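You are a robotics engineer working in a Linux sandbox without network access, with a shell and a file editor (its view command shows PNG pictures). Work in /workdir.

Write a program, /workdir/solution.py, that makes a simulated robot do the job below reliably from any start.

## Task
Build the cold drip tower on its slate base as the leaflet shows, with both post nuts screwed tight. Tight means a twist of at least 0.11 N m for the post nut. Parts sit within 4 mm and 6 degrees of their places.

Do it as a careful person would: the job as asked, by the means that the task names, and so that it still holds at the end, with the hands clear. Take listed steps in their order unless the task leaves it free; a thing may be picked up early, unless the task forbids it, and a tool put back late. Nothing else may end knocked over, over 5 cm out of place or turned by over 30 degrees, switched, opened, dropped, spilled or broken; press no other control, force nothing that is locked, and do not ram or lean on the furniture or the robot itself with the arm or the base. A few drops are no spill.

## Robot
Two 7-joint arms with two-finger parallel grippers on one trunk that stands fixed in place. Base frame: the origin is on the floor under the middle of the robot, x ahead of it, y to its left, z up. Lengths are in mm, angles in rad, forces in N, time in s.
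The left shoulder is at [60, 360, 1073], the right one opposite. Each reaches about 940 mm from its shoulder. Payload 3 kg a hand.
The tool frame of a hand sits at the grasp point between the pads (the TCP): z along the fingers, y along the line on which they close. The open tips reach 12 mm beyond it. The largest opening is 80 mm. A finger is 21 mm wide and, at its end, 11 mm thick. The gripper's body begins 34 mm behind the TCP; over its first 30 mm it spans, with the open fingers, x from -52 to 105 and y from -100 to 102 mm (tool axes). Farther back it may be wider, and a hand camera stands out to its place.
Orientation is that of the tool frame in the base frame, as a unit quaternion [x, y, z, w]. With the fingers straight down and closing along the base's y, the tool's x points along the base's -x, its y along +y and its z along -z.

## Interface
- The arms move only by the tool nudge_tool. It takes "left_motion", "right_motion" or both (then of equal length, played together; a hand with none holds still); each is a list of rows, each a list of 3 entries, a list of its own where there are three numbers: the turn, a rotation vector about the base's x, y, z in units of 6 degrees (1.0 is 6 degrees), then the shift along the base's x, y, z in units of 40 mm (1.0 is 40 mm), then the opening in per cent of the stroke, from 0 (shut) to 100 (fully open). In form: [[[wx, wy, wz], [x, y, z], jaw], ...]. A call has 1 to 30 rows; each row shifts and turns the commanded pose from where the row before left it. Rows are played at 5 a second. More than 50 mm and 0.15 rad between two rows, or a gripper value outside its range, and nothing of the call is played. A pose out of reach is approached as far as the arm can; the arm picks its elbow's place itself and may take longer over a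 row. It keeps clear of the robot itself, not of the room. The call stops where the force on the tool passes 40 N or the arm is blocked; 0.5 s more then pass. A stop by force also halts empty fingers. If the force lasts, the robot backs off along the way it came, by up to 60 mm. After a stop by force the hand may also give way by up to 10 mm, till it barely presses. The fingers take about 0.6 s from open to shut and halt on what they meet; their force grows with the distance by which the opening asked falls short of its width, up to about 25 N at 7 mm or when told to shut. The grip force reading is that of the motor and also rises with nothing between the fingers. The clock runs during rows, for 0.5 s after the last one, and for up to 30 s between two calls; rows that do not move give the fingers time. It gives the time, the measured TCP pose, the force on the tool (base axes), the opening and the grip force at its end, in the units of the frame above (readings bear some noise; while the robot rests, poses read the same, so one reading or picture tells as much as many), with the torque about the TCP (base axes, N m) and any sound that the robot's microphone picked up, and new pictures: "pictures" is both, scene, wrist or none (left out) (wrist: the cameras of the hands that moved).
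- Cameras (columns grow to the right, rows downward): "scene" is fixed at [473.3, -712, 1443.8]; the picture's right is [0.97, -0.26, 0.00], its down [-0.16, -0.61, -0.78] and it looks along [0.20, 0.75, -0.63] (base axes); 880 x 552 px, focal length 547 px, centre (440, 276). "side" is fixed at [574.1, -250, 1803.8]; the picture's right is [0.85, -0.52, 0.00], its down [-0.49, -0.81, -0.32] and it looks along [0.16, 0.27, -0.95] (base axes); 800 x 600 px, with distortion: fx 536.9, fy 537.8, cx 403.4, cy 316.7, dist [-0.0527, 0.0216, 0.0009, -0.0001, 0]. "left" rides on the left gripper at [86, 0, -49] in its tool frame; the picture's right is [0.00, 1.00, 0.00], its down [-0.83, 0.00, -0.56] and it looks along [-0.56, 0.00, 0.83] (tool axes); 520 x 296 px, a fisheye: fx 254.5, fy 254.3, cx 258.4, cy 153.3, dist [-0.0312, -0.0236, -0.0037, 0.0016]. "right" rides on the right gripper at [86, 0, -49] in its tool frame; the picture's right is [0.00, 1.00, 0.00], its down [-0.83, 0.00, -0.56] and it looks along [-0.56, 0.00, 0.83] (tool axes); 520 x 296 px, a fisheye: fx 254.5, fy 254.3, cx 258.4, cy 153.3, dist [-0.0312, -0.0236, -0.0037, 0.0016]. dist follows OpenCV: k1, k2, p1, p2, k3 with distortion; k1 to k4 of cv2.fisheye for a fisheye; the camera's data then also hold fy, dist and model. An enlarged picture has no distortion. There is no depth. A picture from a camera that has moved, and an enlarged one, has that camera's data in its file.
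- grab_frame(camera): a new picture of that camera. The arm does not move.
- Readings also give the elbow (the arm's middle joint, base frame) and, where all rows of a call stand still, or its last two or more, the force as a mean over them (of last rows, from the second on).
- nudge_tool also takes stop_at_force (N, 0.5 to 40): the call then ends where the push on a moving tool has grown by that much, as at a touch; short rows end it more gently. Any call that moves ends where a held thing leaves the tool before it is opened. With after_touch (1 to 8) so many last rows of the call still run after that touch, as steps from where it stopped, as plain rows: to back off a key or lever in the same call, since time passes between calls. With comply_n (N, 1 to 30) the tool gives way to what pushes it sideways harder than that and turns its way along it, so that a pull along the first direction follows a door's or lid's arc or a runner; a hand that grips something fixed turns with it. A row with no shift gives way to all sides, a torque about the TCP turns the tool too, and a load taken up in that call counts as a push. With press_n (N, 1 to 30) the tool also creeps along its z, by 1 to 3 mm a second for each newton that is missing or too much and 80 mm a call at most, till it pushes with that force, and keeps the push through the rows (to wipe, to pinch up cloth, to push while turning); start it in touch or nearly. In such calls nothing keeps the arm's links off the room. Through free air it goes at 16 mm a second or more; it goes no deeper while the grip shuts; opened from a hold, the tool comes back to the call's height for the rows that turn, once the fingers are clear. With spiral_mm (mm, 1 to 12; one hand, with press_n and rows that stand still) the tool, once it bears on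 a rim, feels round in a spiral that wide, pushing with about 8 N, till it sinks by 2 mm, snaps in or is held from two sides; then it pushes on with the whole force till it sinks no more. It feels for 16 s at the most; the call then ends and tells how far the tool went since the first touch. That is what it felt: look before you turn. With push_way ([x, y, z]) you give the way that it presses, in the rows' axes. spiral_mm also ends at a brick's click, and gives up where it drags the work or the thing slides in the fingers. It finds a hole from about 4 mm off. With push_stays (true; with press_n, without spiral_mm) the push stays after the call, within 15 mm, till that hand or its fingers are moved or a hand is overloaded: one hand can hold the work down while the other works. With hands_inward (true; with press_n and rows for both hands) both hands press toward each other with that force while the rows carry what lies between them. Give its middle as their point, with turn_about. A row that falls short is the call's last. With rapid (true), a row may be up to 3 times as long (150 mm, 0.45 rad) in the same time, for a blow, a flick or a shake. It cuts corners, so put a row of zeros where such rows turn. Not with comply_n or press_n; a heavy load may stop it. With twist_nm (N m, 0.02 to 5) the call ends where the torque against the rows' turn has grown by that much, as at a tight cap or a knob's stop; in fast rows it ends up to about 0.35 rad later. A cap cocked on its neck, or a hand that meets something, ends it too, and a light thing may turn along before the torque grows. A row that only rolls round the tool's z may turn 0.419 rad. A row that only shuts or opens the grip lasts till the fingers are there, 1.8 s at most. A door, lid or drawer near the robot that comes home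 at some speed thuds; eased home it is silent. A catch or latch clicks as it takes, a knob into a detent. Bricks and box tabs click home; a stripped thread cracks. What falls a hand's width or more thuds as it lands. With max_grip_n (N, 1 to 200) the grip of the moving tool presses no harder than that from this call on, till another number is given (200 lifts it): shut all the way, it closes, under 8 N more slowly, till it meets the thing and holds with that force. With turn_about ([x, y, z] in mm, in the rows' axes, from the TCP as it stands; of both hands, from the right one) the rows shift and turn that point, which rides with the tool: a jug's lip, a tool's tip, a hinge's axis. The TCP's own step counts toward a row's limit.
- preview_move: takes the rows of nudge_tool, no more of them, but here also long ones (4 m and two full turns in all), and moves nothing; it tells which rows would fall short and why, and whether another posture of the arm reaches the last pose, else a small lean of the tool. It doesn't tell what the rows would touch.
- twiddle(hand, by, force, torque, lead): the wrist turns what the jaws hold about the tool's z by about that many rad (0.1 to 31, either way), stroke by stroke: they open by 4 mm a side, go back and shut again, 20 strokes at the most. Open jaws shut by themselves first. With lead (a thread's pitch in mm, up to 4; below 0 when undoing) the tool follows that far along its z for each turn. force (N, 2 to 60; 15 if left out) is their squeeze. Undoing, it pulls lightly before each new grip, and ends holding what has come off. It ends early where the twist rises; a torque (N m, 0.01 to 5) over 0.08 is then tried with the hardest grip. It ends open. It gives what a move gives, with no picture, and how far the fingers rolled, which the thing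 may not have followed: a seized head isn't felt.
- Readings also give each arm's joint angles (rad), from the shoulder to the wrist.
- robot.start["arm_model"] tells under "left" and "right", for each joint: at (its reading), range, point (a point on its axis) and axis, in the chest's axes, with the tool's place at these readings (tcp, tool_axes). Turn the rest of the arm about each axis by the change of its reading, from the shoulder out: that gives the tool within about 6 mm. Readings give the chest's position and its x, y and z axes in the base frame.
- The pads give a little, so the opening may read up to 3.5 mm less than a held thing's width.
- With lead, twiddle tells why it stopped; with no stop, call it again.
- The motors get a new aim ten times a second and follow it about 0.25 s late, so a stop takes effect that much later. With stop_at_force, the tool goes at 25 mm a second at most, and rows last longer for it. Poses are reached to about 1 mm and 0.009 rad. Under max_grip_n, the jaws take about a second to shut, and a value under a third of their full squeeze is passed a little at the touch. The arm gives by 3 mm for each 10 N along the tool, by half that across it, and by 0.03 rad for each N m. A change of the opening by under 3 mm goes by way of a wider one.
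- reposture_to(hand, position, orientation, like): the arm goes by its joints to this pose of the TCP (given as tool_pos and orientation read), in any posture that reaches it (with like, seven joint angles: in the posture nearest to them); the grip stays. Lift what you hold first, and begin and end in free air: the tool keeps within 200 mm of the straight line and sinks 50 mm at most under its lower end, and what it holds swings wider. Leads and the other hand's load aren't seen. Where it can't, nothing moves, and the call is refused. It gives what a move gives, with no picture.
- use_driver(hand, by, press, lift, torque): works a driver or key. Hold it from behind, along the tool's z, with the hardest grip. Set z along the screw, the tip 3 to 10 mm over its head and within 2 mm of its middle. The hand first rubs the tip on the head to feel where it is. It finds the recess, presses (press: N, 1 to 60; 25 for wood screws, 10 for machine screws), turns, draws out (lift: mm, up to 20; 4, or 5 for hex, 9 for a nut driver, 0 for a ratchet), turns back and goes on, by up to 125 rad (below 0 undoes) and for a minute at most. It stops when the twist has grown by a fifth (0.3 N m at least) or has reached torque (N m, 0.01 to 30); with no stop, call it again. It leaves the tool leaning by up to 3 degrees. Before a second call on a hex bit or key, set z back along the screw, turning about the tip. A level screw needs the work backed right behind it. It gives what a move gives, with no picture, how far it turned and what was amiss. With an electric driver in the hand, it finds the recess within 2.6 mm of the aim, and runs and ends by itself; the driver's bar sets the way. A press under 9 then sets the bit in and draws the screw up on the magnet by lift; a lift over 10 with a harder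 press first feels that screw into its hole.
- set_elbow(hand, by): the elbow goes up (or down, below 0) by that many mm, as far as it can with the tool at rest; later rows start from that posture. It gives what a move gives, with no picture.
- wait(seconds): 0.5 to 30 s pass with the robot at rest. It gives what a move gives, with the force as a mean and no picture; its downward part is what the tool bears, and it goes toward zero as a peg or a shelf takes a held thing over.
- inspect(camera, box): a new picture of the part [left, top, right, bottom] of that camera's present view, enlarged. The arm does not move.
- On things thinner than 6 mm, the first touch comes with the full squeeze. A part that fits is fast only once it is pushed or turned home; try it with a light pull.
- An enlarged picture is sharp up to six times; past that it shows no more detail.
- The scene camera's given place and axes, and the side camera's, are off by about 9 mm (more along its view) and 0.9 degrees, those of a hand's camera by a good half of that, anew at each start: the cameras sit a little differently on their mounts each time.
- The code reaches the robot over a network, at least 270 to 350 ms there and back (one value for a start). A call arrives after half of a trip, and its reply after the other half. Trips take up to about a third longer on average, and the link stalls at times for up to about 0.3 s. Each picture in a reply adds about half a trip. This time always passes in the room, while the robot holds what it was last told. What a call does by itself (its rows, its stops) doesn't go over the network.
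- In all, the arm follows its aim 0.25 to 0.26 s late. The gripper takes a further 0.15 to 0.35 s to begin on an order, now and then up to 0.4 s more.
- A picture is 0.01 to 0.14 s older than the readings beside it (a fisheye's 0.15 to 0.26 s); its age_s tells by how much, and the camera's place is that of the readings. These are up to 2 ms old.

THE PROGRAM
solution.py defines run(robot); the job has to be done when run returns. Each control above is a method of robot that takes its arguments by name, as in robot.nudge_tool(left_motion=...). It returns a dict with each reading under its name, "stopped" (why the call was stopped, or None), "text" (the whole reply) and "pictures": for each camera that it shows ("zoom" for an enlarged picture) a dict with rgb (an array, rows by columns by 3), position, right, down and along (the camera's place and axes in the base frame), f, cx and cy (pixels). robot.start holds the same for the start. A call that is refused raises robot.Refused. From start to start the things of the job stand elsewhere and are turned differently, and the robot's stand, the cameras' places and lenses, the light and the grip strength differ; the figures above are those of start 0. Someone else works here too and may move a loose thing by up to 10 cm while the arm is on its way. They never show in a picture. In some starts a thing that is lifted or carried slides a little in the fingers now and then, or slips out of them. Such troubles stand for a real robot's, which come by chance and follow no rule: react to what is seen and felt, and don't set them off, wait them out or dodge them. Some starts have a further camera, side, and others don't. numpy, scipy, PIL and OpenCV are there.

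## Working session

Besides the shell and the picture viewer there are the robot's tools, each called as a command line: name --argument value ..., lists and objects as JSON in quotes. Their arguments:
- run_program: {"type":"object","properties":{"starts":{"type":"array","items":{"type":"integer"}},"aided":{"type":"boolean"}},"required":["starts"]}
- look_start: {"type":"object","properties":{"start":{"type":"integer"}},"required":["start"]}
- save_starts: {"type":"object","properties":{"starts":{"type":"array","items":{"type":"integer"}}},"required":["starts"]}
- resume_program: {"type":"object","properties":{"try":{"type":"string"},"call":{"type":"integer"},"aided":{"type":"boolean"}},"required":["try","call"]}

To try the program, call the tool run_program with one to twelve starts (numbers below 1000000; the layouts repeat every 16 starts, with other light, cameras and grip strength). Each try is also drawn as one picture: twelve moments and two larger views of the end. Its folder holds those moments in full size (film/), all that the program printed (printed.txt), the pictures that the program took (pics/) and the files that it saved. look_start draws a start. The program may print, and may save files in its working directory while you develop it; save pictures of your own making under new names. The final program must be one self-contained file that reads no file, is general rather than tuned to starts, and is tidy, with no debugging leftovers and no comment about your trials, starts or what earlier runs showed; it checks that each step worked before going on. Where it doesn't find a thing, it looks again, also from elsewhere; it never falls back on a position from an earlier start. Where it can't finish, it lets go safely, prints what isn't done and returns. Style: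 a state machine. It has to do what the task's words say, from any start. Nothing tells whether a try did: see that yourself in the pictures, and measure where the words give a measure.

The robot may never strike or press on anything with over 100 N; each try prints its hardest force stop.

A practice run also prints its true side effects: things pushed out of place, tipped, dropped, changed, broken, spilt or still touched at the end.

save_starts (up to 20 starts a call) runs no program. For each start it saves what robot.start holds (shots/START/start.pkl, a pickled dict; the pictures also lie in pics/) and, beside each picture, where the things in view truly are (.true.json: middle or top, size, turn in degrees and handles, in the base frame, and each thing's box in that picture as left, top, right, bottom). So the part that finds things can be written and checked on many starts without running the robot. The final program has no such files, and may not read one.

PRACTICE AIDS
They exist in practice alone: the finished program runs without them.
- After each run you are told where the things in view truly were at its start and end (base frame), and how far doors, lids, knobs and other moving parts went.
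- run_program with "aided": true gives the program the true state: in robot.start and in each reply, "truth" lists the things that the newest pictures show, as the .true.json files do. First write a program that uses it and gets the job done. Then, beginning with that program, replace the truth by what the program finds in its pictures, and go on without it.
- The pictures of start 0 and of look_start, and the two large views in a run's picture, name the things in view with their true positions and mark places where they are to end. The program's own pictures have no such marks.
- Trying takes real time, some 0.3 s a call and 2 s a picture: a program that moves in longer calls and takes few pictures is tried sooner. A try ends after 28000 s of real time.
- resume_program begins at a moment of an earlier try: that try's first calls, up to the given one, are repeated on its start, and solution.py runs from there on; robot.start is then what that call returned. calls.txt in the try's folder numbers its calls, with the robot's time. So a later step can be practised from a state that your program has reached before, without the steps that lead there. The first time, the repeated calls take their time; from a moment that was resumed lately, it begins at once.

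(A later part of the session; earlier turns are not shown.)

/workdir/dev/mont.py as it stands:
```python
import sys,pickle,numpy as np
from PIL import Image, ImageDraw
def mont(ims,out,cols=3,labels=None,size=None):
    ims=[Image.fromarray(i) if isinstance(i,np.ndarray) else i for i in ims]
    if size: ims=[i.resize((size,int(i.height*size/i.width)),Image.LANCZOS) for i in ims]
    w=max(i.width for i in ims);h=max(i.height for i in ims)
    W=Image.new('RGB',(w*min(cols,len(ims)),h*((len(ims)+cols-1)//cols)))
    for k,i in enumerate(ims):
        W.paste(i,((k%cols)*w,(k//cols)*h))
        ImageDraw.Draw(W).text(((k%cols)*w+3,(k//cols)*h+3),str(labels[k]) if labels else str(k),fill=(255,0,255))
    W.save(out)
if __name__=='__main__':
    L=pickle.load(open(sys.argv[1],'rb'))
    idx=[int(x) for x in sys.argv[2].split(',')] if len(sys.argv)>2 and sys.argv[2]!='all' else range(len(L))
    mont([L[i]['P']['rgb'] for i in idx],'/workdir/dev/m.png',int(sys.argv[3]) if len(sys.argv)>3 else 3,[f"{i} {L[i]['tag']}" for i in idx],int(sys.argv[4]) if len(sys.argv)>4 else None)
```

```bash
cd /workdir; cat src/40_vision.py; ls runs | tail -30; cat dev/hooks.py
```

```text
# --------------------------------------------------------------------------------------- vision

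class View:
    """An enlarged picture of a hand camera, with the pose of the hand that took it."""

    DIRECTIONS = 8

    def __init__(self, picture, mount, tool, gap):
        self.rgb = picture["rgb"]
        self.size = np.array(self.rgb.shape[1::-1])
        self.focal = picture["f"]
        self.centre = np.array([picture["cx"], picture["cy"]]) - 0.5
        self.stated = camera_pose(picture)
        self.mount, self.tool, self.gap = mount, tool, gap
        self.tone = cv2.GaussianBlur(np.sqrt(self.rgb.astype(np.float32) + 6) * 16, (0, 0), 0.9)
        self._responses = {}

    @property
    def camera(self):
        return self.stated @ self.mount

    def project(self, points, camera=None):
        local = apply(inverse(self.camera if camera is None else camera), points)
        return self.focal * local[..., :2] / np.maximum(local[..., 2:], 1.0) + self.centre

    def cells(self, poses, points):
        """The rows and columns that show some points of a thing, for each of many poses of it."""
        lens = np.array([[self.focal, 0, self.centre[0] + 0.5], [0, self.focal, self.centre[1] + 0.5], [0, 0, 1]])
        maps = (lens @ (inverse(self.camera) @ poses)[:, :3]).swapaxes(0, 1).astype(np.float32, order="C")
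        u, v, depth = maps @ np.vstack([points.T, np.ones(len(points))]).astype(np.float32)
        depth = np.maximum(depth, 1)
        return tuple(np.clip(w / depth, 0, size - 1).astype(int) for w, size in zip((v, u), self.size[::-1].tolist()))

    def scale(self, point):
        """Pixels to the mm at a point."""
        return self.focal / max(20.0, (point - spot(self.camera)) @ self.camera[:3, 2])

    def inside(self, pixels, border=3):
        return np.all((pixels > border) & (pixels < self.size - 1 - border), axis=-1)

    def behind_hand(self, points):
        """Whether the hand's own body or fingers hide each of the points."""
        local = apply(inverse(self.tool), np.vstack([points, spot(self.camera)]))
        eye, way = local[-1], local[:-1] - local[-1]
        way = np.where(np.abs(way) < 1e-6, 1e-6, way)
        hidden, g = np.zeros(len(points), bool), self.gap / 2
        boxes = [((-32, -104, -120), (22, 104, -36))]
        for s in (-1, 1):
            boxes += [((-11.5, s * (g - 0.5), -12), (11.5, s * (g + 16), 13.5)),
                      ((-13, s * (g + 5), -40), (13, s * (g + 27), -8))]
        for a, b in boxes:
            near, far = (np.array(a) - eye) / way, (np.array(b) - eye) / way
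            enter, leave = np.minimum(near, far).max(axis=1), np.maximum(near, far).min(axis=1)
            hidden |= (enter < leave) & (enter < 1) & (leave > 0)
        return hidden

    @cached_property
    def open(self):
        """The pixels that look past the hand, without the picture's border."""
        cells = grid(np.arange(0, self.size[1], 4), np.arange(0, self.size[0], 4))[:, ::-1] + 1.5
        rays = np.column_stack([(cells - self.centre) / self.focal, np.ones(len(cells))])
        free = ~self.behind_hand(apply(self.camera, 400 * rays)).reshape(-1, (self.size[0] + 3) // 4)
        free = cv2.erode(free.astype(np.uint8), np.ones((3, 3)), borderValue=0)
        return cv2.resize(free, tuple(self.size), interpolation=cv2.INTER_NEAREST) > 0

    def sample(self, image, pixels):
        flat = pixels.reshape(-1, pixels.shape[-2], 2).astype(np.float32)
        values = cv2.remap(image, flat[..., 0], flat[..., 1], cv2.INTER_LINEAR,
                           borderMode=cv2.BORDER_REPLICATE)
        return values.reshape(pixels.shape[:-1] + image.shape[2:])

    def slopes(self):
        """The products xx, xy and yy of the slopes of tone."""
        dx = cv2.Sobel(self.tone, cv2.CV_32F, 1, 0, scale=1 / 8)
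        dy = cv2.Sobel(self.tone, cv2.CV_32F, 0, 1, scale=1 / 8)
        return [cv2.GaussianBlur(np.mean(a * b, axis=2), (0, 0), 0.8)
                for a, b in ((dx, dx), (dx, dy), (dy, dy))]

    @cached_property
    def faint(self):
        """The least slope of tone that counts as an edge in this picture."""
        xx, _, yy = self.slopes()
        return max(0.35, 2.5 * np.percentile(np.sqrt(xx + yy), 30))

    @cached_property
    def tints(self):
        """For each pixel its lightness, redness and blueness, as logarithms against the pale mat."""
        colour = np.log(cv2.GaussianBlur(self.rgb, (0, 0), 1.5).astype(np.float32) + 4)
        some = colour[::4, ::4].reshape(-1, 3)
        colour -= np.median(some[some.min(axis=1) >= np.percentile(some.min(axis=1), 75)], axis=0)
        return (colour @ np.array([[1 / 3, 1, 0], [1 / 3, -1, -1], [1 / 3, 0, 1]]))[::2, ::2].astype(np.float32)

    def likeness(self, kind, poses, points):
        """How much the colour at some points of a thing is that of its kind, and whether they are shown."""
        rows, columns = self.cells(poses, points)
        shown = self.open[rows, columns]
        if kind not in TINTS:
            return shown * 1.0, shown
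        *tint, lightness_spread = TINTS[kind]
        miss = (self.tints[rows // 2, columns // 2] - tint) / [lightness_spread, 0.11, 0.11]
        return shown / (1 + (dot(miss, miss) / 4) ** 2), shown

    def response(self, slack, facing, rows, columns):
        """How surely an edge that faces a given way lies within slack pixels of each of many pixels."""
        slack = int(round(slack))
        thin = 1 + min(slack // 2, 2)
        if slack not in self._responses:
            xx, xy, yy = self.slopes()
            strength = np.sqrt(np.hypot(xx - yy, 2 * xy))
            angle = 0.5 * np.arctan2(2 * xy, xx - yy)
            crest = strength / (cv2.dilate(strength, np.ones((3, 3))) + 1e-6)
            sure = strength ** 2 / (strength ** 2 + self.faint ** 2) * crest
            disc = cv2.getStructuringElement(cv2.MORPH_ELLIPSE, (2 * slack + 1,) * 2)
            layers = []
            for k in range(self.DIRECTIONS):
                fit = np.maximum(np.cos(2 * (angle - k * np.pi / self.DIRECTIONS)), 0) ** 2
                layer = cv2.dilate(sure * np.minimum(1.3 * fit, 1).astype(np.float32), disc)
                layer = cv2.GaussianBlur(layer, (0, 0), 0.5 + 0.4 * slack)
                layer = cv2.resize(layer, tuple(-(-self.size // thin)), interpolation=cv2.INTER_AREA)
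                layers.append((255 * layer).astype(np.uint8))
            self._responses[slack] = np.stack(layers)
        direction = np.round(facing / np.pi * self.DIRECTIONS).astype(int) % self.DIRECTIONS
        return self._responses[slack][direction, rows // thin, columns // thin] / 255


def camera_pose(picture):
    axes = np.array([picture["right"], picture["down"], picture["along"]], float).T
    return frame(picture["position"], Rotation.from_matrix(axes).as_matrix())


def outline(view, thing, others=(), pixels_apart=4.0, whole=False):
    """The edges of a thing that a view shows: points in its own frame, pixels and their normals.

    With whole, they include those that lie outside the picture or behind the hand.
    """
    eye = spot(view.camera)
    own_eye = apply(inverse(thing.pose), eye[None])[0]
    points, ways = thing.shape.edges(own_eye, pixels_apart / view.scale(thing.middle))
    world = apply(thing.pose, points)
    keep = (world - eye) @ view.camera[:3, 2] > 15
    if not whole:
        keep &= view.inside(view.project(world))
        keep[keep] = ~view.behind_hand(world[keep])
    if not thing.shape.clear:
        keep[keep] = ~in_the_way(thing.shape, points[keep], own_eye)
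    for other in others:
        if other is not thing and not other.shape.clear and keep.any():
            keep[keep] = ~other.hides(world[keep], eye)
    pixels = view.project(world[keep])
    along = unit(view.project(world[keep] + 0.1 * ways[keep] @ thing.pose[:3, :3].T) - pixels)
    return points[keep], pixels, along[:, ::-1] * [1, -1]


def edge_scores(view, thing, poses, slack, others=(), pixels_apart=9.0, whole=False):
    """The summed edge response of a thing at each of some nearby poses, and the points counted."""
    points, _, normals = outline(view, thing, others, pixels_apart, whole)
    rows, columns = view.cells(poses, points)
    shown = view.open[rows, columns] | (not whole)
    values = view.response(slack * view.scale(thing.middle), np.arctan2(normals[:, 1], normals[:, 0]), rows, columns)
    return (values * shown).sum(axis=1), shown.sum(axis=1)


def find_edges(view, pixels, normals, reach):
    """How far along each normal the likeliest edge lies, and how sure it is."""
    along = steps(reach + 2, 0.5)
    sideways = normals[:, None, ::-1] * [1, -1]
    line = pixels[:, None] + along[:, None] * normals[:, None]
    tone = sum(view.sample(view.tone, line + s * sideways) for s in (-1.2, 0, 1.2)) / 3
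    slope = np.sqrt(np.mean((tone[:, 4:] - tone[:, :-4]) ** 2, axis=2)) / 2
    along, mid = along[3:-3], slope[:, 1:-1]
    crest = (mid >= slope[:, :-2]) & (mid > slope[:, 2:])
    worth = crest * np.sqrt(mid) * np.exp(-0.5 * (along / (0.7 * reach)) ** 2)
    rows, best = np.arange(len(pixels)), worth.argmax(axis=1)
    before, top, after = (slope[rows, best + k] for k in range(3))
    between = np.clip(0.25 * (before - after) / np.minimum(before - 2 * top + after, -1e-6), -0.3, 0.3)
    return along[best] + between, crest[rows, best] * top ** 2 / (top ** 2 + view.faint ** 2)


def fit_edges(views, model, spread, reaches, others=()):
    """Adjusts parameters until outlines lie on the pictures' edges.

    model(parameters) gives a thing and a camera pose for each view; spread says how far from zero
    each parameter is expected to be. Returns the parameters and the share of the outline found.
    """
    values, share = np.zeros(len(spread)), 0.0
    for reach in reaches:
        matches = []
        for k, (view, (thing, camera)) in enumerate(zip(views, model(values))):
            as_seen = Thing(thing.kind, view.camera @ inverse(camera) @ thing.pose)
            points, pixels, normals = outline(view, as_seen, others)
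            if len(points) > 8:
                window = max(1.5, reach * view.scale(as_seen.middle))
                offsets, sure = find_edges(view, pixels, normals, window)
                matches.append((k, points, pixels + offsets[:, None] * normals, normals, sure, window))
        if not matches:
            return values, 0.0

        def misses(values):
            state = model(values)
            return [dot(views[k].project(apply(state[k][0].pose, points), state[k][1]) - found, normals)
                    for k, points, found, normals, _, _ in matches]

        for _ in range(3):
            weights = [np.sqrt(m[4] / (1 + (miss / max(0.6, 0.3 * m[5])) ** 2)) / 3
                       for m, miss in zip(matches, misses(values))]

            def cost(values):
                return np.concatenate([w * miss for w, miss in zip(weights, misses(values))]
                                      + [values / spread])

            now = cost(values)
            slope = np.stack([(cost(values + d) - now) / d.sum() for d in np.diag(spread) * 1e-3], axis=1)
            values = values - np.linalg.lstsq(slope, now, rcond=None)[0]
        hits = np.concatenate([m[4] * (np.abs(miss) < 1.3) for m, miss in zip(matches, misses(values))])
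        share = hits.sum() / max(len(hits), 50)
    return values, share


def nudged(pose, pivot, axes, change):
    """A pose after a shift and a turn about a pivot, both given along axes; also for many."""
    rotation = turn(change[..., 3:] @ axes.T)
    position = pivot + change[..., :3] @ axes.T + rotation @ (spot(pose) - pivot)
    return frame(position, rotation @ pose[:3, :3])


def locate(views, thing, search, spread, others=(), pivot=None, axes=np.eye(3), step=1.0):
    """Finds a thing near its pose: first over a grid of changes, then by fitting its edges.

    search and spread give, for three shifts and three turns, how far to look and how far the fit
    may stray. Returns the thing as found and the share of its outline that was seen.
    """
    pivot = thing.middle if pivot is None else pivot
    others = [other for other in others if other is not thing]
    lever = max(thing.shape.radius, thing.shape.height / 1.5)
    changes = grid(*[steps(reach, step if k < 3 else step / lever) for k, reach in enumerate(search)])
    poses = nudged(thing.pose, pivot, axes, changes)
    scores = sum(edge_scores(view, thing, poses, 0.4 * step, others)[0] for view in views)
    best = np.argmax(scores * (1 - 0.04 * norm(changes / (np.array(search) + 1e-6)) ** 2))
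    start, pivot = poses[best], pivot + axes @ changes[best, :3]
    free = np.flatnonzero(spread)

    def model(values):
        change = np.zeros(6)
        change[free] = values
        moved = Thing(thing.kind, nudged(start, pivot, axes, change))
        return [(moved, view.camera) for view in views]

    reaches = np.geomspace(1.2 * step, 0.4, 3 + int(step))
    values, share = fit_edges(views, model, np.array(spread, float)[free], reaches, others)
    return model(values)[0][0], share


def calibrate(views, base):
    """Finds the base's pose and how the cameras of the views truly sit; returns how well that fits."""
    mounts = list({id(view.mount): view.mount for view in views}.values())
    which = [[mount is view.mount for mount in mounts].index(True) for view in views]
    spread = np.array([12, 12, 4, 0.05] + [6, 6, 9, 0.012, 0.012, 0.012, 0.003] * len(mounts))

    def unpack(values):
        pose = frame(spot(base.pose) + values[:3], turn(values[3] * UP) @ base.pose[:3, :3])
        return pose, [frame(v[:3], turn(v[3:6]) / [1 + v[6], 1 + v[6], 1]) for v in values[4:].reshape(-1, 7)]

    def model(values):
        pose, errors = unpack(values + first)
        return [(Thing("base", pose), view.stated @ errors[k]) for view, k in zip(views, which)]

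    marks = grid([-POST_X, 0, POST_X], [-30, 30], [base.shape.height])
    search, loose = [30, 30, 33, 0, 0, 0], [4, 4, 6, 0.02, 0.02, 0.02]
    seen = [view.project(apply(locate([view], base, search, loose, step=3)[0].pose, marks)) for view in views]

    def misses(values):
        return np.concatenate([(view.project(apply(thing.pose, marks), camera) - pixels).ravel() / 3
                               for view, (thing, camera), pixels in zip(views, model(values), seen)]
                              + [values / spread])

    first = np.zeros(len(spread))
    first = least_squares(misses, first, x_scale=spread, loss="soft_l1").x
    values, share = fit_edges(views, model, spread, (2.0, 1.2, 0.8, 0.6))
    base.pose, errors = unpack(values + first)
    for mount, error in zip(mounts, errors):
        mount[:] = error
    return share
022_start20
022_start21
022_start22
022_start23
023_start16
024_start16
025_start24
025_start25
025_start26
025_start27
025_start28
025_start29
025_start30
025_start31
025_start32
025_start34
025_start36
025_start39
026_start34
026_start41
026_start42
026_start45
026_start47
026_start48
026_start49
026_start51
026_start52
026_start53
026_start54
026_start56
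import pickle, time, os, traceback
np.set_printoptions(precision=1, suppress=True, linewidth=220)
LOG = []; TAG = {'tag': '', 'n': 0, 'clock': 0, 'truth': {}}; TRACE = open('trace.txt', 'w')
def tr(*a):
    print(*a, file=TRACE, flush=True)
_print = print
def print(*a, **k):
    _print(*a, **k)
    if 'file' not in k: _print('PRINT', *a, file=TRACE, flush=True)
class Spy:
    def __init__(s, r): s.r = r; s.start = r.start; s.Refused = r.Refused
    def __getattr__(s, name):
        f = getattr(s.r, name)
        def call(**k):
            TAG['n'] += 1
            if TAG['clock'] > globals().get('CAP', 1900): raise RuntimeError('time cap')
            r = f(**k)
            TAG['clock'] = r.get('clock', TAG['clock'])
            if r.get('truth'):
                T = r['truth']; TAG['truth'] = T.get('things', T) if isinstance(T, dict) else T
            if name in ('inspect', 'grab_frame') and 'heard' in r['text']: tr('    heard in', name, [l for l in r['text'].splitlines() if 'heard' in l])
            if name not in ('inspect', 'grab_frame'):
                h = k.get('hand') or ('left' if 'left_motion' in k else 'right')
                opt = {a: b for a, b in k.items() if 'motion' not in a}
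                extra = [l for l in r['text'].splitlines() if not l.startswith(('left_', 'right_', 'chest', 'clock', 'left joints', 'right joints'))]
                q = r[h + '_joint angles']; extra.sort(key=lambda l: 'heard' not in l)
                if abs(q[2]) > 0.6 or abs(q[4]) > 1.5: extra.append(f"Q {q} ypr={np.degrees(Rotation.from_matrix(Rotation.from_quat(r[h+'_orientation']).as_matrix() @ DOWNWARD).as_euler('ZXY'))}")
                if opt or extra :
                    tr(f"    #{TAG['n']} {name} {opt} p={r[h+'_tool_pos']} F={r[h+'_wrist_force']} M={r[h+'_moment']} gap={r[h+'_finger_gap']}", ' | '.join(extra).replace('the force on the tool changed by as much as was asked; the commanded pose now lies on the row\'s line, as far along as the tool got', 'FORCE').replace('the torque grew by the amount asked; the commanded pose is now the measured one', 'TORQUE')[:420])
            return r
        return call
_look = Arm.look_at_box
def _logged(self, box):
    v = _look(self, box)
    LOG.append(dict(tag=TAG['tag'], arm=self.name, f=v.focal, c=v.centre + .5, stated=v.stated, mount=v.mount, tool=v.tool, gap=v.gap, truth=TAG['truth'],
                    things=[(t.kind, t.pose.copy()) for t in self.room.things], held=self.room.things.index(self.held) if self.held else None,
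                    png=cv2.imencode('.png', v.rgb)[1].tobytes()))
    v.index = len(LOG) - 1
    return v
Arm.look_at_box = _logged
_locate = locate
def locate(views, thing, *a, **k):
    f, s = _locate(views, thing, *a, **k)
    if TAG['tag'].split()[0] not in ('get_ready', 'choose', 'seek', 'survey'):
        e = LOG[views[0].index]; e.setdefault('found', []).append((f.kind, f.pose, s))
        tr(f"    v{views[0].index} {thing.kind} share={s:.2f} credit={credit(views, f, s):.2f} d={spot(f.pose) - spot(thing.pose)} at={spot(f.pose)} lean={f.pose[:2, 2] / DEG}")
    return f, s
_search = search
def search(views, kind, room, places, others, upright=True, count=4):
    t0 = time.process_time(); F = _search(views, kind, room, places, others, upright, count)
    tr(f"    search {kind} up={upright} n={len(places)} v{[v.index for v in views[:1] + views[-1:]]} {time.process_time() - t0:.0f}s", [(t.middle.round().astype(int).tolist(), int(lean(t.pose) / DEG), round(float(c), 2)) for t, c in F[:4]])
    return F
_examine = Scout.examine
def _confirm(self, g, views):
    t, s, c = _examine(self, g, views); tr(f"    examine {g.kind} {g.middle} v{len(LOG) - 1} ->", t.middle, round(lean(t.pose) / DEG), round(s, 2), round(c, 2)); return t, s, c
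Scout.examine = _confirm
def _wrap(name):
    f = getattr(Builder, name)
    def g(self, *a, **k):
        j = self.job
        TAG['tag'] = name + (' ' + j.thing.kind if j else '')
        tr(f"{TAG['tag']} #{TAG['n']} t={TAG['clock']} cpu={time.process_time():.0f}" + (f" {j.arm.name} cost={j.cost:.0f} step={j.step and LEAFLET.index(j.step)} from={j.thing.middle} tilt={lean(j.pick) / DEG - 180:.0f}" if name == 'approach' else '')
           + (f" short={self.shortfall():.2f} tool={j.arm.limb.state(j.arm.tool)[3:] / DEG}" if name in ('enter', 'insert', 'release', 'screw') else ''))
        if name in ('enter', 'approach', 'release', 'withdraw', 'brace'):
            SNAP[TAG['n']] = snapshot(self)
        if AIDED and name in ('verify', 'screw', 'tighten', 'recover') and j:
            self.robot.grab_frame(camera=j.arm.name); TAG['n'] -= 0; P = j.thing.middle
            tr('    TRUTH', [(t['name'][-7:], [int(c) for c in t['centre']], int(t['yaw']), t['tilt']) for t in TAG['truth'] if norm(np.array(t['centre']) - P) < (120 if j.thing.kind == 'nut' else 15)])
        return f(self, *a, **k)
    g.__name__ = name; setattr(Builder, name, g)
SNAP = {}
def snapshot(b):
    T = b.room.things; ix = lambda t: T.index(t) if t in T else None; j = b.job
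    st = b.robot.start
    return dict(start=dict(arm_model=st['arm_model'], pictures={h: {k: v for k, v in st['pictures'][h].items() if k != 'rgb'} for h in ('left', 'right')}), lag=[(a.lag.copy(), a.misreading.copy()) for a in b.arms], state=TAG['tag'].split()[0], things=[(t.kind, t.pose.copy()) for t in T], seated={LEAFLET.index(s): ix(t) for s, t in b.seated.items()}, vetted=[ix(t) for t in b.vetted if t in T], tight=[LEAFLET.index(s) for s in b.tight],
                arms=[(a.mount.copy(), a.aim.copy(), a.opening, ix(a.held), a.grip, a.eye) for a in b.arms],
                job=(ix(j.thing), j.target.copy(), j.step and LEAFLET.index(j.step), b.arms.index(j.arm), j.pick.copy(), j.cost))
def restore(b, S):
    T = b.room.things = [Thing(k, np.array(p)) for k, p in S['things']]; b.room.base = T[0]
    b.seated = {LEAFLET[k]: T[i] for k, i in S['seated'].items()}; b.vetted = [T[i] for i in S['vetted']]; b.tight = {LEAFLET[k] for k in S.get('tight', [])}; b.surveys = 1
    for a, (m, aim, op, h, g, eye) in zip(b.arms, S['arms']):
        a.mount[:] = m; a.aim = np.array(aim); a.opening = op; a.held = None if h is None else T[h]; a.grip = None if g is None else np.array(g); a.eye = np.array(eye); a.lag, a.misreading = S.get('lag', [[np.zeros(3)] * 2] * 2)[b.arms.index(a)] + np.zeros((2, 3))
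        if a.held: a.held.pose = a.tool @ a.grip; a.width = a.gap
    i, tg, st, ai, pk, c = S['job']; b.job = Job(T[i], np.array(tg), None if st is None else LEAFLET[st], b.arms[ai], np.array(pk), c, T[i].pose)
for _n in 'get_ready choose survey approach seek grasp lift carry align enter insert brace screw tighten release verify recover withdraw let_go recheck finish review look_anew'.split():
    if hasattr(Builder, _n): _wrap(_n)
def run(robot):
    global AIDED; AIDED = 'truth' in robot.start
    try:
        spy = Spy(robot)
        if 'RESUME' in globals():
            spy.start = dict(robot.wait(seconds=0.5)); spy.start.update(RESUME['start']); RESUME['n'] += 1
            for p in spy.start['pictures'].values(): p['rgb'] = np.zeros((296, 520, 3))
        b = Builder(spy)
        if 'RESUME' in globals():
            restore(b, RESUME); TAG['n'] = RESUME['n']; nxt = globals().get('EXPERIMENT') and (lambda: EXPERIMENT(b)) or getattr(b, RESUME['state'])
            b.get_ready = lambda: nxt
            TAG['tag'] = 'resume'
        b.run()
    except Exception:
        tr(traceback.format_exc()); raise
    finally:
        pickle.dump(LOG, open('log.pkl', 'wb')); pickle.dump(SNAP, open('snap.pkl', 'wb')); tr('END', TAG['n'], TAG['clock'], time.process_time())
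```

```bash
cd /workdir; cat dev/f.sh; bash dev/f.sh 026_start42 335,375 220; cat dev/sum.py; cat /tmp/ed.py
```

```text
#!/bin/bash
# usage: f.sh run lines [width]
sed -n $2p /workdir/runs/$1*/trace.txt | sed -e "s/nudge_tool //; s/'stop_at_force': //; s/(left hand)//; s/(right hand)//; s/  */ /g; s/share=/s/; s/credit=/c/; s/stopped in row/STOP/; s/Q \[.*//; s/{'press_n': 7.0, 'twist_nm': 0.1}/PRESS/" | cut -c1-${3:-200}
enter spreader #330 t=857.0 cpu=148 short=10.19 tool=[ 50.2 -0.4 -11.6]
 #331 {3.5} p=[666.6, -39.5, 984.7] F=[-0.5, 0.4, -0.2] M=[0.05, 0.0, -0.01] gap=12.7 STOP 10 : FORCE
insert spreader #331 t=859.9 cpu=148 short=-0.11 tool=[ 50.1 -0.5 -11.8]
release spreader #331 t=859.9 cpu=148 short=-0.11 tool=[ 50.1 -0.5 -11.8]
verify spreader #333 t=863.8 cpu=148
 TRUTH [('preader', [667, -40, 970], 34, 0)]
 v105 spreader s0.94 c0.72 d=[ 0.5 1. -0.1] at=[667.1 -39.6 958.8] lean=[-0. -0.1]
 v105 spreader s0.92 c0.71 d=[0.5 0.9 0. ] at=[667. -39.7 958.9] lean=[0. 0.]
choose spreader #335 t=863.8 cpu=149
approach shelf #335 t=863.8 cpu=150 left cost=14 step=10 from=[825.5 84.8 762.9] tilt=-12
 v106 shelf s0.93 c0.87 d=[-0.3 -0.4 -0.2] at=[825.2 84.4 757.7] lean=[0. 0.1]
 #341 {6} p=[822.5, 126.6, 778.4] F=[0.6, -0.1, -0.6] M=[-0.02, -0.01, -0.02] gap=75.9 
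grasp shelf #341 t=886.7 cpu=150
 v107 shelf s0.94 c0.89 d=[-0.2 -0.3 -0.1] at=[825. 84.1 757.7] lean=[0. 0.1]
 #343 {6} p=[824.9, 126.6, 770.8] F=[0.2, -0.1, 0.2] M=[0.01, 0.0, -0.02] gap=75.9 
lift shelf #344 t=891.4 cpu=151
 #345 {15} p=[825.4, 127.0, 772.1] F=[2.9, -0.6, 0.4] M=[0.01, 0.08, 0.1] gap=54.9 STOP 3 : FORCE
PRINT lift: the shelf does not come up
recover shelf #345 t=892.8 cpu=151
 TRUTH [('r shelf', [825, 85, 763], -90, 0)]
lift shelf #346 t=892.8 cpu=151
 #347 {15} p=[825.2, 128.4, 805.1] F=[0.1, 0.0, -1.5] M=[0.04, -0.01, -0.01] gap=54.9 
 v108 shelf s0.97 c0.88 d=[ 0.4 -0.3 -0.6] at=[825.6 85.8 791.4] lean=[ 0.1 -0.1]
carry shelf #348 t=895.6 cpu=151
align shelf #350 t=909.2 cpu=155
 v109 shelf s0.94 c0.85 d=[0.1 0.1 0.3] at=[ 663.6 -41.3 1073.9] lean=[0.3 0.2]
 v109 pale post s0.95 c0.91 d=[-0.1 -0.9 0. ] at=[664.4 33.7 905.9] lean=[0. 0.]
 v109 pale post s0.00 c0.00 d=[-1. -1. 0.] at=[ 663.8 -114.1 905.9] lean=[0. 0.]
 #352 {5} p=[664.8, 3.3, 1074.3] F=[0.1, 0.1, 0.4] M=[0.01, -0.01, -0.01] gap=54.9 
 v110 shelf s0.94 c0.86 d=[ 0. 0.1 -0. ] at=[ 664.8 -39.2 1060.5] lean=[-0.2 -0. ]
 v110 pale post s0.93 c0.88 d=[-0.1 -0. 0. ] at=[664.4 34. 905.9] lean=[0. 0.]
 v110 pale post s0.00 c0.00 d=[-1. -1. 0.] at=[ 663.8 -114.1 905.9] lean=[0. 0.]
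 #354 {5} p=[664.1, 3.0, 1064.1] F=[-0.8, -0.6, -1.6] M=[0.0, 0.02, 0.02] gap=54.9 
enter shelf #354 t=915.4 cpu=156 short=26.56 tool=[-90.2 -0.1 -12.3]
 #355 {3.5} p=[663.5, 3.2, 1054.2] F=[0.3, -0.7, -0.4] M=[0.05, -0.01, -0.01] gap=54.9 
 v111 shelf s0.93 c0.86 d=[ 0. 0.1 -0.1] at=[ 663.5 -39.5 1040.5] lean=[-0.2 -0. ]
 v111 pale post s0.84 c0.76 d=[-0.1 -0. 0. ] at=[664.3 34. 905.9] lean=[0. 0.]
 v111 pale post s0.10 c0.03 d=[ 0. -0. 0.] at=[ 664.8 -113.1 905.9] lean=[0. 0.]
insert shelf #356 t=917.6 cpu=156 short=16.71 tool=[-90.1 -0.2 -12.3]
 #357 {3.5} p=[664.6, 2.4, 1037.4] F=[0.0, 0.4, 0.6] M=[-0.08, 0.02, -0.02] gap=54.9 STOP 14 : FORCE
release shelf #357 t=922.4 cpu=156 short=0.20 tool=[-90.2 -0.1 -12.5]
"""usage: sum.py RUN -> per start: time, prints, sounds, end truth errors if known"""
import sys,glob,re
for d in sorted(glob.glob(f'/workdir/runs/{sys.argv[1]}_start*'),key=lambda d:int(d.split('start')[1])):
    T=open(d+'/trace.txt').read().splitlines(); s=int(d.split('start')[1]); state=''; out=[]
    for n,l in enumerate(T):
        if re.match(r'[a-z_]+ .*#\d+ t=',l): state=' '.join(l.split(' t=')[0].split())
        if l.startswith('PRINT'): out.append(f'   L{n+1} [{state}] {l[6:110]}')
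        if 'heard' in l: out.append(f'   L{n+1} [{state}] '+l[l.index('heard'):][:40].split('|')[0])
        if 'step=None' in l: out.append(f'   L{n+1} aside {l[9:].split(" #")[0]}')
        if 'Traceback' in l: out+=T[n:][-8:]
    print(f'== {s} (layout {s%16})',T[-1][:24]); print('\n'.join(out))
def sub(f,a,b):
    f='/workdir/'+f; s=open(f).read(); assert a in s,(f,a); open(f,'w').write(s.replace(a,b,1))
def between(f,a,b,new):
    f='/workdir/'+f; s=open(f).read(); i=s.index(a); j=s.index(b,i+1) if b else len(s); open(f,'w').write(s[:i]+new+s[j:])
```

```bash
cd /workdir; for d in runs/026_start* runs/025_start*; do n=$(grep -n '^review' $d/trace.txt | head -1 | cut -d: -f1); if [ -n "$n" ]; then echo "$d: $(tail -n +$n $d/trace.txt | grep share= | sed -E 's/ +v[0-9]+ ([a-z ]+) share=([0-9.]+).*/\1 \2/' | tr '\n' ';')"; fi; done; grep -h heard runs/026_start*/trace.txt | grep -o 'heard[^|]*' | sort | uniq -c | sort -rn | head; grep -h -o 'leant[^|]*\|lean[ts] on[^|]*' runs/026_start*/trace.txt | head -3; grep -h 'leant\|leaned' runs/026_start56/trace.txt | cut -c1-500 | head
```

```text
runs/026_start42: carafe 0.72;dark post 0.76;dark post 0.86;funnel 0.82;shelf 0.83;glass 0.85;pale post 0.88;pale post 0.89;basket 0.73;spreader 0.81;shelf 0.77;nut 0.89;nut 0.87;tank 0.73;lid 0.82;needle 0.82;
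runs/026_start45: carafe 0.73;dark post 0.94;dark post 0.98;funnel 0.78;shelf 0.70;glass 0.86;pale post 0.90;pale post 0.88;basket 0.71;spreader 0.82;shelf 0.72;nut 0.90;nut 0.82;tank 0.81;lid 0.78;needle 0.82;
runs/026_start47: carafe 0.73;dark post 0.91;dark post 0.98;funnel 0.76;shelf 0.81;glass 0.88;pale post 0.91;pale post 0.90;basket 0.69;spreader 0.85;shelf 0.73;nut 0.92;nut 0.89;tank 0.77;lid 0.83;needle 0.86;
runs/026_start48: carafe 0.80;dark post 0.82;dark post 0.93;funnel 0.82;shelf 0.76;glass 0.92;pale post 0.92;pale post 0.89;basket 0.78;spreader 0.83;shelf 0.56;nut 0.91;nut 0.92;tank 0.75;lid 0.81;needle 0.81;
runs/026_start51: carafe 0.72;dark post 0.93;dark post 0.93;funnel 0.80;shelf 0.84;glass 0.87;pale post 0.90;pale post 0.87;basket 0.71;spreader 0.81;shelf 0.72;nut 0.88;nut 0.89;tank 0.79;lid 0.80;needle 0.84;
runs/026_start52: carafe 0.69;dark post 0.90;dark post 0.90;funnel 0.80;shelf 0.70;glass 0.87;pale post 0.85;pale post 0.82;basket 0.69;spreader 0.83;shelf 0.60;nut 0.91;nut 0.93;tank 0.76;lid 0.79;needle 0.85;
runs/026_start53: carafe 0.79;dark post 0.98;dark post 0.94;funnel 0.76;shelf 0.83;glass 0.81;pale post 0.88;pale post 0.94;basket 0.68;spreader 0.88;shelf 0.75;nut 0.94;nut 0.90;tank 0.78;lid 0.81;needle 0.81;
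runs/025_start24: 
runs/025_start27: carafe 0.84;dark post 0.93;dark post 0.86;funnel 0.81;shelf 0.86;glass 0.91;pale post 0.92;pale post 0.88;basket 0.74;spreader 0.85;shelf 0.78;nut 0.88;nut 0.91;tank 0.81;lid 0.83;needle 0.87;
runs/025_start28: carafe 0.69;dark post 0.88;dark post 0.91;funnel 0.75;shelf 0.86;glass 0.86;pale post 0.84;pale post 0.89;basket 0.62;spreader 0.81;shelf 0.77;nut 0.92;nut 0.88;tank 0.73;lid 0.81;needle 0.86;
runs/025_start30: carafe 0.73;dark post 0.76;dark post 0.75;funnel 0.77;shelf 0.69;glass 0.85;pale post 0.89;pale post 0.79;basket 0.68;spreader 0.79;shelf 0.67;nut 0.84;nut 0.86;tank 0.71;lid 0.76;needle 0.82;
runs/025_start32: carafe 0.79;dark post 0.83;dark post 0.89;funnel 0.86;shelf 0.87;glass 0.92;pale post 0.91;pale post 0.84;basket 0.74;spreader 0.84;shelf 0.61;nut 0.90;nut 0.93;tank 0.78;lid 0.85;needle 0.82;
      5 heard: thud 
      3 heard: thud
      1 heard: thud, thud, thud, thud 
      1 heard: thud, thud, thud 
      1 heard: thud, thud 
      1 heard: crash, thud, thud, thud, thud 
leant on something, up to 20 N 
leant on something, up to 28 N
leant on something, up to 46 N 
    #308 nudge_tool {'stop_at_force': 6} p=[736.2, -377.1, 779.7] F=[0.6, 0.4, 0.0] M=[-0.01, -0.01, 0.0] gap=42.0 the right forearm leant on something, up to 28 N
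    #310 nudge_tool {'stop_at_force': 6} p=[739.6, -377.1, 781.1] F=[0.1, 1.0, 0.4] M=[0.02, 0.03, -0.01] gap=42.0 heard: thud, thud, thud | the right forearm leant on something, up to 46 N | hardest press of base, trunk or arm so far: 45 N | stops so far: 1 | stopped in row 3 (right hand): the arm was blocked (forearm on something outside); the commanded pose is now the measured one
    #312 nudge_tool {} p=[739.8, -377.1, 781.5] F=[0.6, -0.6, 0.1] M=[0.0, 0.0, -0.02] gap=42.0 the right forearm leant on something, up to 11 N | hardest press of base, trunk or arm so far: 45 N | stops so far: 1
    #313 nudge_tool {'stop_at_force': 15} p=[738.1, -363.8, 815.4] F=[-0.5, -0.7, 0.1] M=[0.02, 0.01, 0.02] gap=42.0 the right forearm leant on something, up to 11 N | hardest press of base, trunk or arm so far: 45 N | stops so far: 1
```

```bash
cd /workdir; python3 dev/sum.py 026 | cut -c1-170; cat dev/t_smoke.py | head -60
```

```text
== 34 (layout 2) PROBE 0 False [ 534.8 -2

== 41 (layout 9) END 763 2258.7 741.46540
   L519 [lift needle #516] INJECT drop needle
   L520 [lift needle #516] heard: thud
   L521 [lift needle #516] carry: the right hand has lost what it held
   L561 [approach needle #614] approach: the left arm was held up: stopped in row 13 (left hand): the force on the tool passed its limi
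   L586 [lift needle #634] heard: crash, thud, thud, thud, thud 
   L590 [carry needle #636] heard: thud, thud, thud, thud 
   L606 [release needle #646] heard: thud 
   L611 [verify needle #648] verify: the needle is not seen in its place
    picture = self.robot.inspect(camera=self.name, box=[int(edge) for edge in box])["pictures"]["zoom"]
              ~~~~~~~~~~~~~~~~~~^^^^^^^^^^^^^^^^^^^^^^^^^^^^^^^^^^^^^^^^^^^^^^^^^^^
  File "solution.py", line 1948, in call
    if TAG['clock'] > globals().get('CAP', 1900): raise RuntimeError('time cap')
                                                  ^^^^^^^^^^^^^^^^^^^^^^^^^^^^^^
RuntimeError: time cap

END 763 2258.7 741.465400458
== 42 (layout 10) END 608 1531.1 193.60410
   L22 aside nut
   L32 [carry nut #80] heard: thud 
   L33 [carry nut #80] carry: the left hand has lost what it held
   L42 aside nut
   L52 [carry nut #98] carry: the left hand has lost what it held
   L201 [lift glass #220] lift: the left hand has lost what it held
   L352 [lift shelf #344] lift: the shelf does not come up
   L534 [lift tank #526] INJECT drop tank
   L535 [lift tank #526] carry: the right hand has lost what it held
   L648 [finish #607] the tower is built
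== 45 (layout 13) END 676 1709.4 206.08730
   L23 aside nut
   L296 [lift spreader #291] lift: the right hand has lost what it held
   L316 [carry spreader #309] carry: the right hand has lost what it held
   L335 [lift spreader #324] lift: the right hand has lost what it held
   L577 [approach lid #555] approach: the hand met something over the lid
   L589 [approach lid #566] approach: the hand met something over the lid
   L632 [lift needle #607] lift: the right hand has lost what it held
   L650 [lift needle #622] INJECT drop needle
   L651 [lift needle #622] carry: the right hand has lost what it held
   L665 [grasp needle #638] grasp: the needle is not where it was
   L720 [finish #675] the tower is built
== 47 (layout 15) END 615 1535.1 204.80198
   L485 [approach lid #483] approach: the hand met something over the lid
   L497 [approach lid #494] approach: the hand met something over the lid
   L509 [approach lid #506] approach: the hand met something over the lid
   L521 [approach lid #519] approach: the hand met something over the lid
   L533 [approach lid #530] approach: the hand met something over the lid
   L545 [approach lid #542] approach: the hand met something over the lid
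   L557 [approach lid #553] approach: the hand met something over the lid
   L656 [finish #613] the tower is built
== 48 (layout 0) END 595 1485.0 178.61963
   L56 [lift dark post #102] INJECT drop dark post
   L58 [lift dark post #102] carry: the left arm was held up: stopped in row 7 (left hand): the arm was blocked (hand on something ou
   L124 [lift funnel #145] INJECT drop funnel
   L128 [lift funnel #145] carry: the right hand has lost what it held
   L320 [grasp basket #265] grasp: the basket is not where it was
   L660 [lift tank #509] INJECT drop tank
   L662 [lift tank #509] heard: thud 
   L664 [lift tank #509] carry: the right hand has lost what it held
   L804 [finish #593] the tower is built
== 49 (layout 1) END 797 2258.3 997.19058
   L56 [lift dark post #103] INJECT drop dark post
   L57 [lift dark post #103] carry: the left hand has lost what it held
   L148 aside basket
   L151 [approach basket #285] approach: the hand met something over the basket
   L160 aside basket
   L162 [approach basket #296] approach: the left arm was held up: stopped in row 5 (left hand): the force on the tool passed its limit
   L175 aside basket
   L178 [approach basket #306] approach: the basket is not where it was
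   L190 aside basket
   L196 [approach basket #316] approach: the hand met something over the basket
   L208 aside basket
   L210 [approach basket #328] approach: the left arm was held up: stopped in row 17 (left hand): the force on the tool passed its limi
   L458 aside basket
   L504 [lift basket #519] INJECT drop basket
   L508 [lift basket #519] carry: the left hand has lost what it held
   L877 [grasp lid #784] grasp: the hand met something at the lid
  File "solution.py", line 998, in play
    reply = self.robot.nudge_tool(**{self.name + "_motion": rows}, **options)
  File "solution.py", line 1948, in call
    if TAG['clock'] > globals().get('CAP', 1900): raise RuntimeError('time cap')
                                                  ^^^^^^^^^^^^^^^^^^^^^^^^^^^^^^
RuntimeError: time cap

END 797 2258.3 997.190588883
== 51 (layout 3) END 609 1486.6 185.18339
   L192 [lift pale post #217] INJECT drop pale post
   L193 [lift pale post #217] carry: the left hand has lost what it held
   L296 [lift spreader #310] INJECT drop spreader
   L297 [lift spreader #310] heard: thud
   L298 [lift spreader #310] carry: the right hand has lost what it held
   L606 [finish #607] the tower is built
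== 52 (layout 4) END 568 1469.9 190.92211
   L498 [lift lid #497] INJECT drop lid
   L499 [lift lid #497] carry: the left hand has lost what it held
   L580 [finish #566] the tower is built
== 53 (layout 5) END 790 2139.9 432.83566
   L165 [lift glass #188] INJECT drop glass
   L166 [lift glass #188] heard: thud
   L167 [lift glass #188] carry: the left hand has lost what it held
   L355 [lift nut #347] INJECT drop nut
   L356 [lift nut #347] carry: the left hand has lost what it held
   L510 [approach tank #534] approach: the tank is not where it was
   L556 [verify tank #574] verify: the tank is not seen in its place
   L578 [approach tank #623] approach: the hand met something over the tank
   L590 [approach tank #634] approach: the hand met something over the tank
   L602 [approach tank #645] approach: the hand met something over the tank
   L617 [grasp tank #660] grasp: the hand met something at the tank
   L629 [approach tank #669] approach: the hand met something over the tank
   L641 [approach tank #681] approach: the hand met something over the tank
   L660 [carry tank #702] carry: the right arm finds no clear way
   L796 [finish #788] the tower is built
== 54 (layout 6) END 281 1026.9 502.05386
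   L35 [lift carafe #84] INJECT drop carafe
   L37 [lift carafe #84] heard: thud, thud 
   L39 [lift carafe #84] carry: the left hand has lost what it held
   L134 [finish #280] not done: carafe, dark post, dark post, funnel, shelf, glass, pale post, pale post, basket, spreader, sh
== 56 (layout 8) END 553 1652.7 546.61135
   L23 aside shelf
   L126 [approach funnel #157] approach: the hand met something over the funnel
   L141 [grasp funnel #175] grasp: the hand met something at the funnel
   L275 [lift pale post #279] INJECT drop pale post
   L276 [lift pale post #279] carry: the right hand has lost what it held
   L296 [grasp pale post #308] heard: thud, thud, thud 
   L297 [grasp pale post #308] grasp: the hand met something at the pale post
   L428 [lift shelf #392] INJECT drop shelf
   L430 [lift shelf #392] heard: thud 
   L432 [lift shelf #392] carry: the right hand has lost what it held
   L482 [verify shelf #425] verify: the shelf is not seen in its place
   L500 [survey #438] heard: thud 
   L597 [finish #551] not done: shelf, nut, nut, tank, lid, needle
"""smoke test of the states with a stand-in robot that goes where it is told and shows a logged picture"""
import os,pickle,sys; os.makedirs('/tmp/smoke',exist_ok=True); os.chdir('/tmp/smoke')
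exec(open('/workdir/solution.py').read())
S=pickle.load(open('/workdir/runs/025_start27/snap.pkl','rb')); L=pickle.load(open('/workdir/runs/025_start27/log.pkl','rb'))
class Fake:
    Refused=KeyError
    def __init__(s): s.start=pickle.load(open('/workdir/shots/11/start.pkl','rb')); s.pose={}; s.gap={}
    def reply(s):
        r=dict(s.start,stopped=None,text='')
        for h,p in s.pose.items(): r[h+'_tool_pos']=list(p[:3,3]); r[h+'_orientation']=Rotation.from_matrix(p[:3,:3]).as_quat(); r[h+'_finger_gap']=s.gap[h]
        return r
    def nudge_tool(s,**k):
        for h in s.pose:
            for w,d,j in k.get(h+'_motion',[]):
                s.pose[h]=frame(spot(s.pose[h])+40*np.array(d),turn(np.array(w)*6*DEG)@s.pose[h][:3,:3]); s.gap[h]=max(j*.8,s.width)
        return s.reply()
    def grab_frame(s,**k): return s.reply()
    def inspect(s,camera,box):
        l=s.view; c=s.pose[camera]@s.eye[camera]
        return dict(s.reply(),pictures=dict(zoom=dict(rgb=cv2.imdecode(np.frombuffer(l['png'],np.uint8),1),f=l['f'],cx=l['c'][0],cy=l['c'][1],position=c[:3,3],right=c[:3,0],down=c[:3,1],along=c[:3,2])))
AIDED=False; TAG['layout']=int(sys.argv[1]) if sys.argv[1:] else None
for n,s in S.items():
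    kind=s['things'][s['job'][0]][0]
    if s['state']!='insert' or kind not in('dark post','shelf','nut','lid'): continue
    r=Fake(); b=Builder(Spy(r)); TAG['tag']='x'
    for a,d in zip(b.arms,s['arms']): a.tool=d[1]; r.pose[a.name]=d[1]; r.gap[a.name]=a.gap=r.width=HOLDS[kind][1]
    restore(b,s); r.eye={a.name:a.eye for a in b.arms}
    for a in b.arms: a.lag=a.lag*0; a.misreading=a.misreading*0
    r.view=min((l for l in L if l['tag']=='align '+kind),key=lambda l:norm(spot(l['tool'])-spot(b.job.arm.aim)))
    out=[]; st=b.carry if sys.argv[1:] else b.align
    try:
        for _ in range(5): st=st(); out.append(st.__name__)
        b.review()
    except Trouble as t: out.append(str(t))
    _print(kind,out)
```

```bash
cd /workdir; bash dev/f.sh 026_start49 54,70 200; cat dev/vis.py | head -40; cat /tmp/t2.py | head -30
```

```text
 #104 {15} p=[824.7, 384.5, 929.9] F=[0.4, -0.1, -0.2] M=[-0.01, 0.01, 0.0] gap=20.9 
 v41 dark post s0.93 c0.79 d=[-0.7 0.3 0.1] at=[824.9 385.3 794.4] lean=[-0.1 -0.4]
PRINT INJECT drop dark post
PRINT carry: the left hand has lost what it held
recover dark post #108 t=328.2 cpu=94
 TRUTH []
withdraw dark post #109 t=328.2 cpu=94
 #111 {15} p=[801.3, 366.2, 1013.4] F=[0.5, -0.1, 0.6] M=[0.01, 0.0, 0.02] gap=41.9 
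recheck dark post #111 t=333.1 cpu=94
 v42 dark post s0.22 c0.13 d=[ 3.1 -1.9 -6.8] at=[827.9 383.4 742.1] lean=[ 1.2 -0.2]
 examine dark post [824.8 385.1 831.9] v43 -> [829.7 383.1 825.1] 1 0.22 0.13
seek dark post #115 t=340.7 cpu=94
 search dark post up=True n=3719 v[44, 45] 1s [([808, 274, 832], 0, 0.23), ([814, 376, 832], 0, 0.22), ([801, 356, 832], 0, 0.2)]
 search ring up=True n=3719 v[44, 45] 0s [([776, 416, 759], 0, 0.12), ([757, 416, 759], 0, 0.09), ([958, 329, 751], 0, 0.09)]
 search dark post up=False n=3719 v[44, 45] 8s [([811, 376, 830], 18, 0.39), ([812, 374, 830], 18, 0.38), ([893, 390, 756], 92, 0.3), ([891, 390, 758], 88, 0.28)]
 examine dark post [810.8 375.9 829.9] v47 -> [814.3 376.2 828.6] 17 0.41 0.31
 search dark post up=False n=49 v[46, 47] 8s [([816, 379, 826], 18, 0.36), ([807, 366, 829], 20, 0.27), ([821, 382, 782], 69, 0.19), ([811, 368, 826], 20, 0.19)]
import glob,pickle,sys,time,json
for f in sorted(glob.glob('/workdir/src/*.py')): exec(compile(open(f).read(),f,'exec'))
sys.path.insert(0,'/workdir/dev')
from mont import mont
np.set_printoptions(precision=2,suppress=True,linewidth=170)
def mkview(l,mount=None):
    if 'png' in l:
        s=l['stated']; P=dict(rgb=cv2.imdecode(np.frombuffer(l['png'],np.uint8),1),f=l['f'],cx=l['c'][0],cy=l['c'][1],position=s[:3,3],right=s[:3,0],down=s[:3,1],along=s[:3,2])
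        return View(P,l['mount'] if mount is None else mount,l['tool'],l['gap'])
    h=l['tag'].split('@')[1]; st=l['st']
    tool=frame(st[h+'_tool_pos'],Rotation.from_quat(st[h+'_orientation']).as_matrix())
    return View(l['P'],np.eye(4) if mount is None else mount,tool,st[h+'_finger_gap'])
def draw(view,things,others=(),z=1,gamma=0.8,apart=5):
    im=cv2.resize((255*(view.rgb/255.)**gamma).astype(np.uint8),None,fx=z,fy=z,interpolation=cv2.INTER_CUBIC)
    for t in things:
        for u in outline(view,t,others,apart)[1]:
            u=np.round((u+0.5)*z-0.5).astype(int); im[u[1]:u[1]+(1 if z>1 else 2),u[0]:u[0]+2]=(0,255,0)
    return im
KIND={'dark post':'dark post','pale post':'pale post','tower shelf':'shelf','amber carafe':'carafe','carafe funnel':'funnel','brew glass':'glass','coffee basket':'basket','copper spreader':'spreader','blue water tank':'tank','tank lid':'lid','drip needle':'needle','post nut':'nut'}
Y0={0:10,1:60,2:-40,3:10,4:10,5:-40,6:-90,7:10,8:-140,9:-40,10:-40,11:-90,12:60,13:-40,14:10,15:-40}
def truth(s):
    T={}
    for f in glob.glob(f'/workdir/shots/{s%16}/pics/*.true.json'):
        d=json.load(open(f)); d=d.get('things',d) if isinstance(d,dict) else d
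        for t in d: T[(t['name'],tuple(t['centre']))]=t
    return [Thing(KIND[t['name']],frame([*t['centre'][:2],t['foot_top_z'][0]],turn(UP*np.pi/2))) for t in T.values()]
exec(open('/workdir/dev/vis.py').read())
def T(run,idx,kind,mid,lean_,dirs=None):
    L=pickle.load(open(f'/workdir/runs/{run}/log.pkl','rb')); V=[mkview(L[i]) for i in idx]
    room=Room(); room.things=[Thing(k,p) for k,p in L[idx[0]]['things']]; room.base=room.things[0]
    room.things=[t for t in room.things if not(t.kind==kind and norm(t.middle[:2]-mid)<70)]
    sc=Scout([],room); t0=time.time()
    F=search(V,kind,room,np.array(mid)+grid(steps(9,3),steps(9,3)),room.things,False,8)
    t,c=F[0]; a=sc.examine(t,V); b=sc.examine(end_for_end(t),V)
    print(run,kind,'truth',[(x['centre'],x['tilt']) for x in L[idx[0]]['truth'] if kind in x['name'] and 'lid' not in x['name'] and norm(np.array(x['centre'][:2])-mid)<60],'%.0fs'%(time.time()-t0))
    for x in (a,b): print('   ',x[0].middle,x[0].pose[:3,2],'share %.2f credit %.2f'%x[1:])
T('026_start53',[145,146],'tank',[630,-327.],90)
T('026_start53',[145,146],'tank',[644,-320.],90)
T('026_start41',[137,138],'needle',[592,-220.],90)
T('026_start41',[169,170],'needle',[592,-220.],90)
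T('026_start56',[98,99],'pale post',[735,-382.],90)
T('026_start53',[115,116],'nut',[689,256.],90)
T('026_start49',[46,47],'dark post',[811,376.],90)
```

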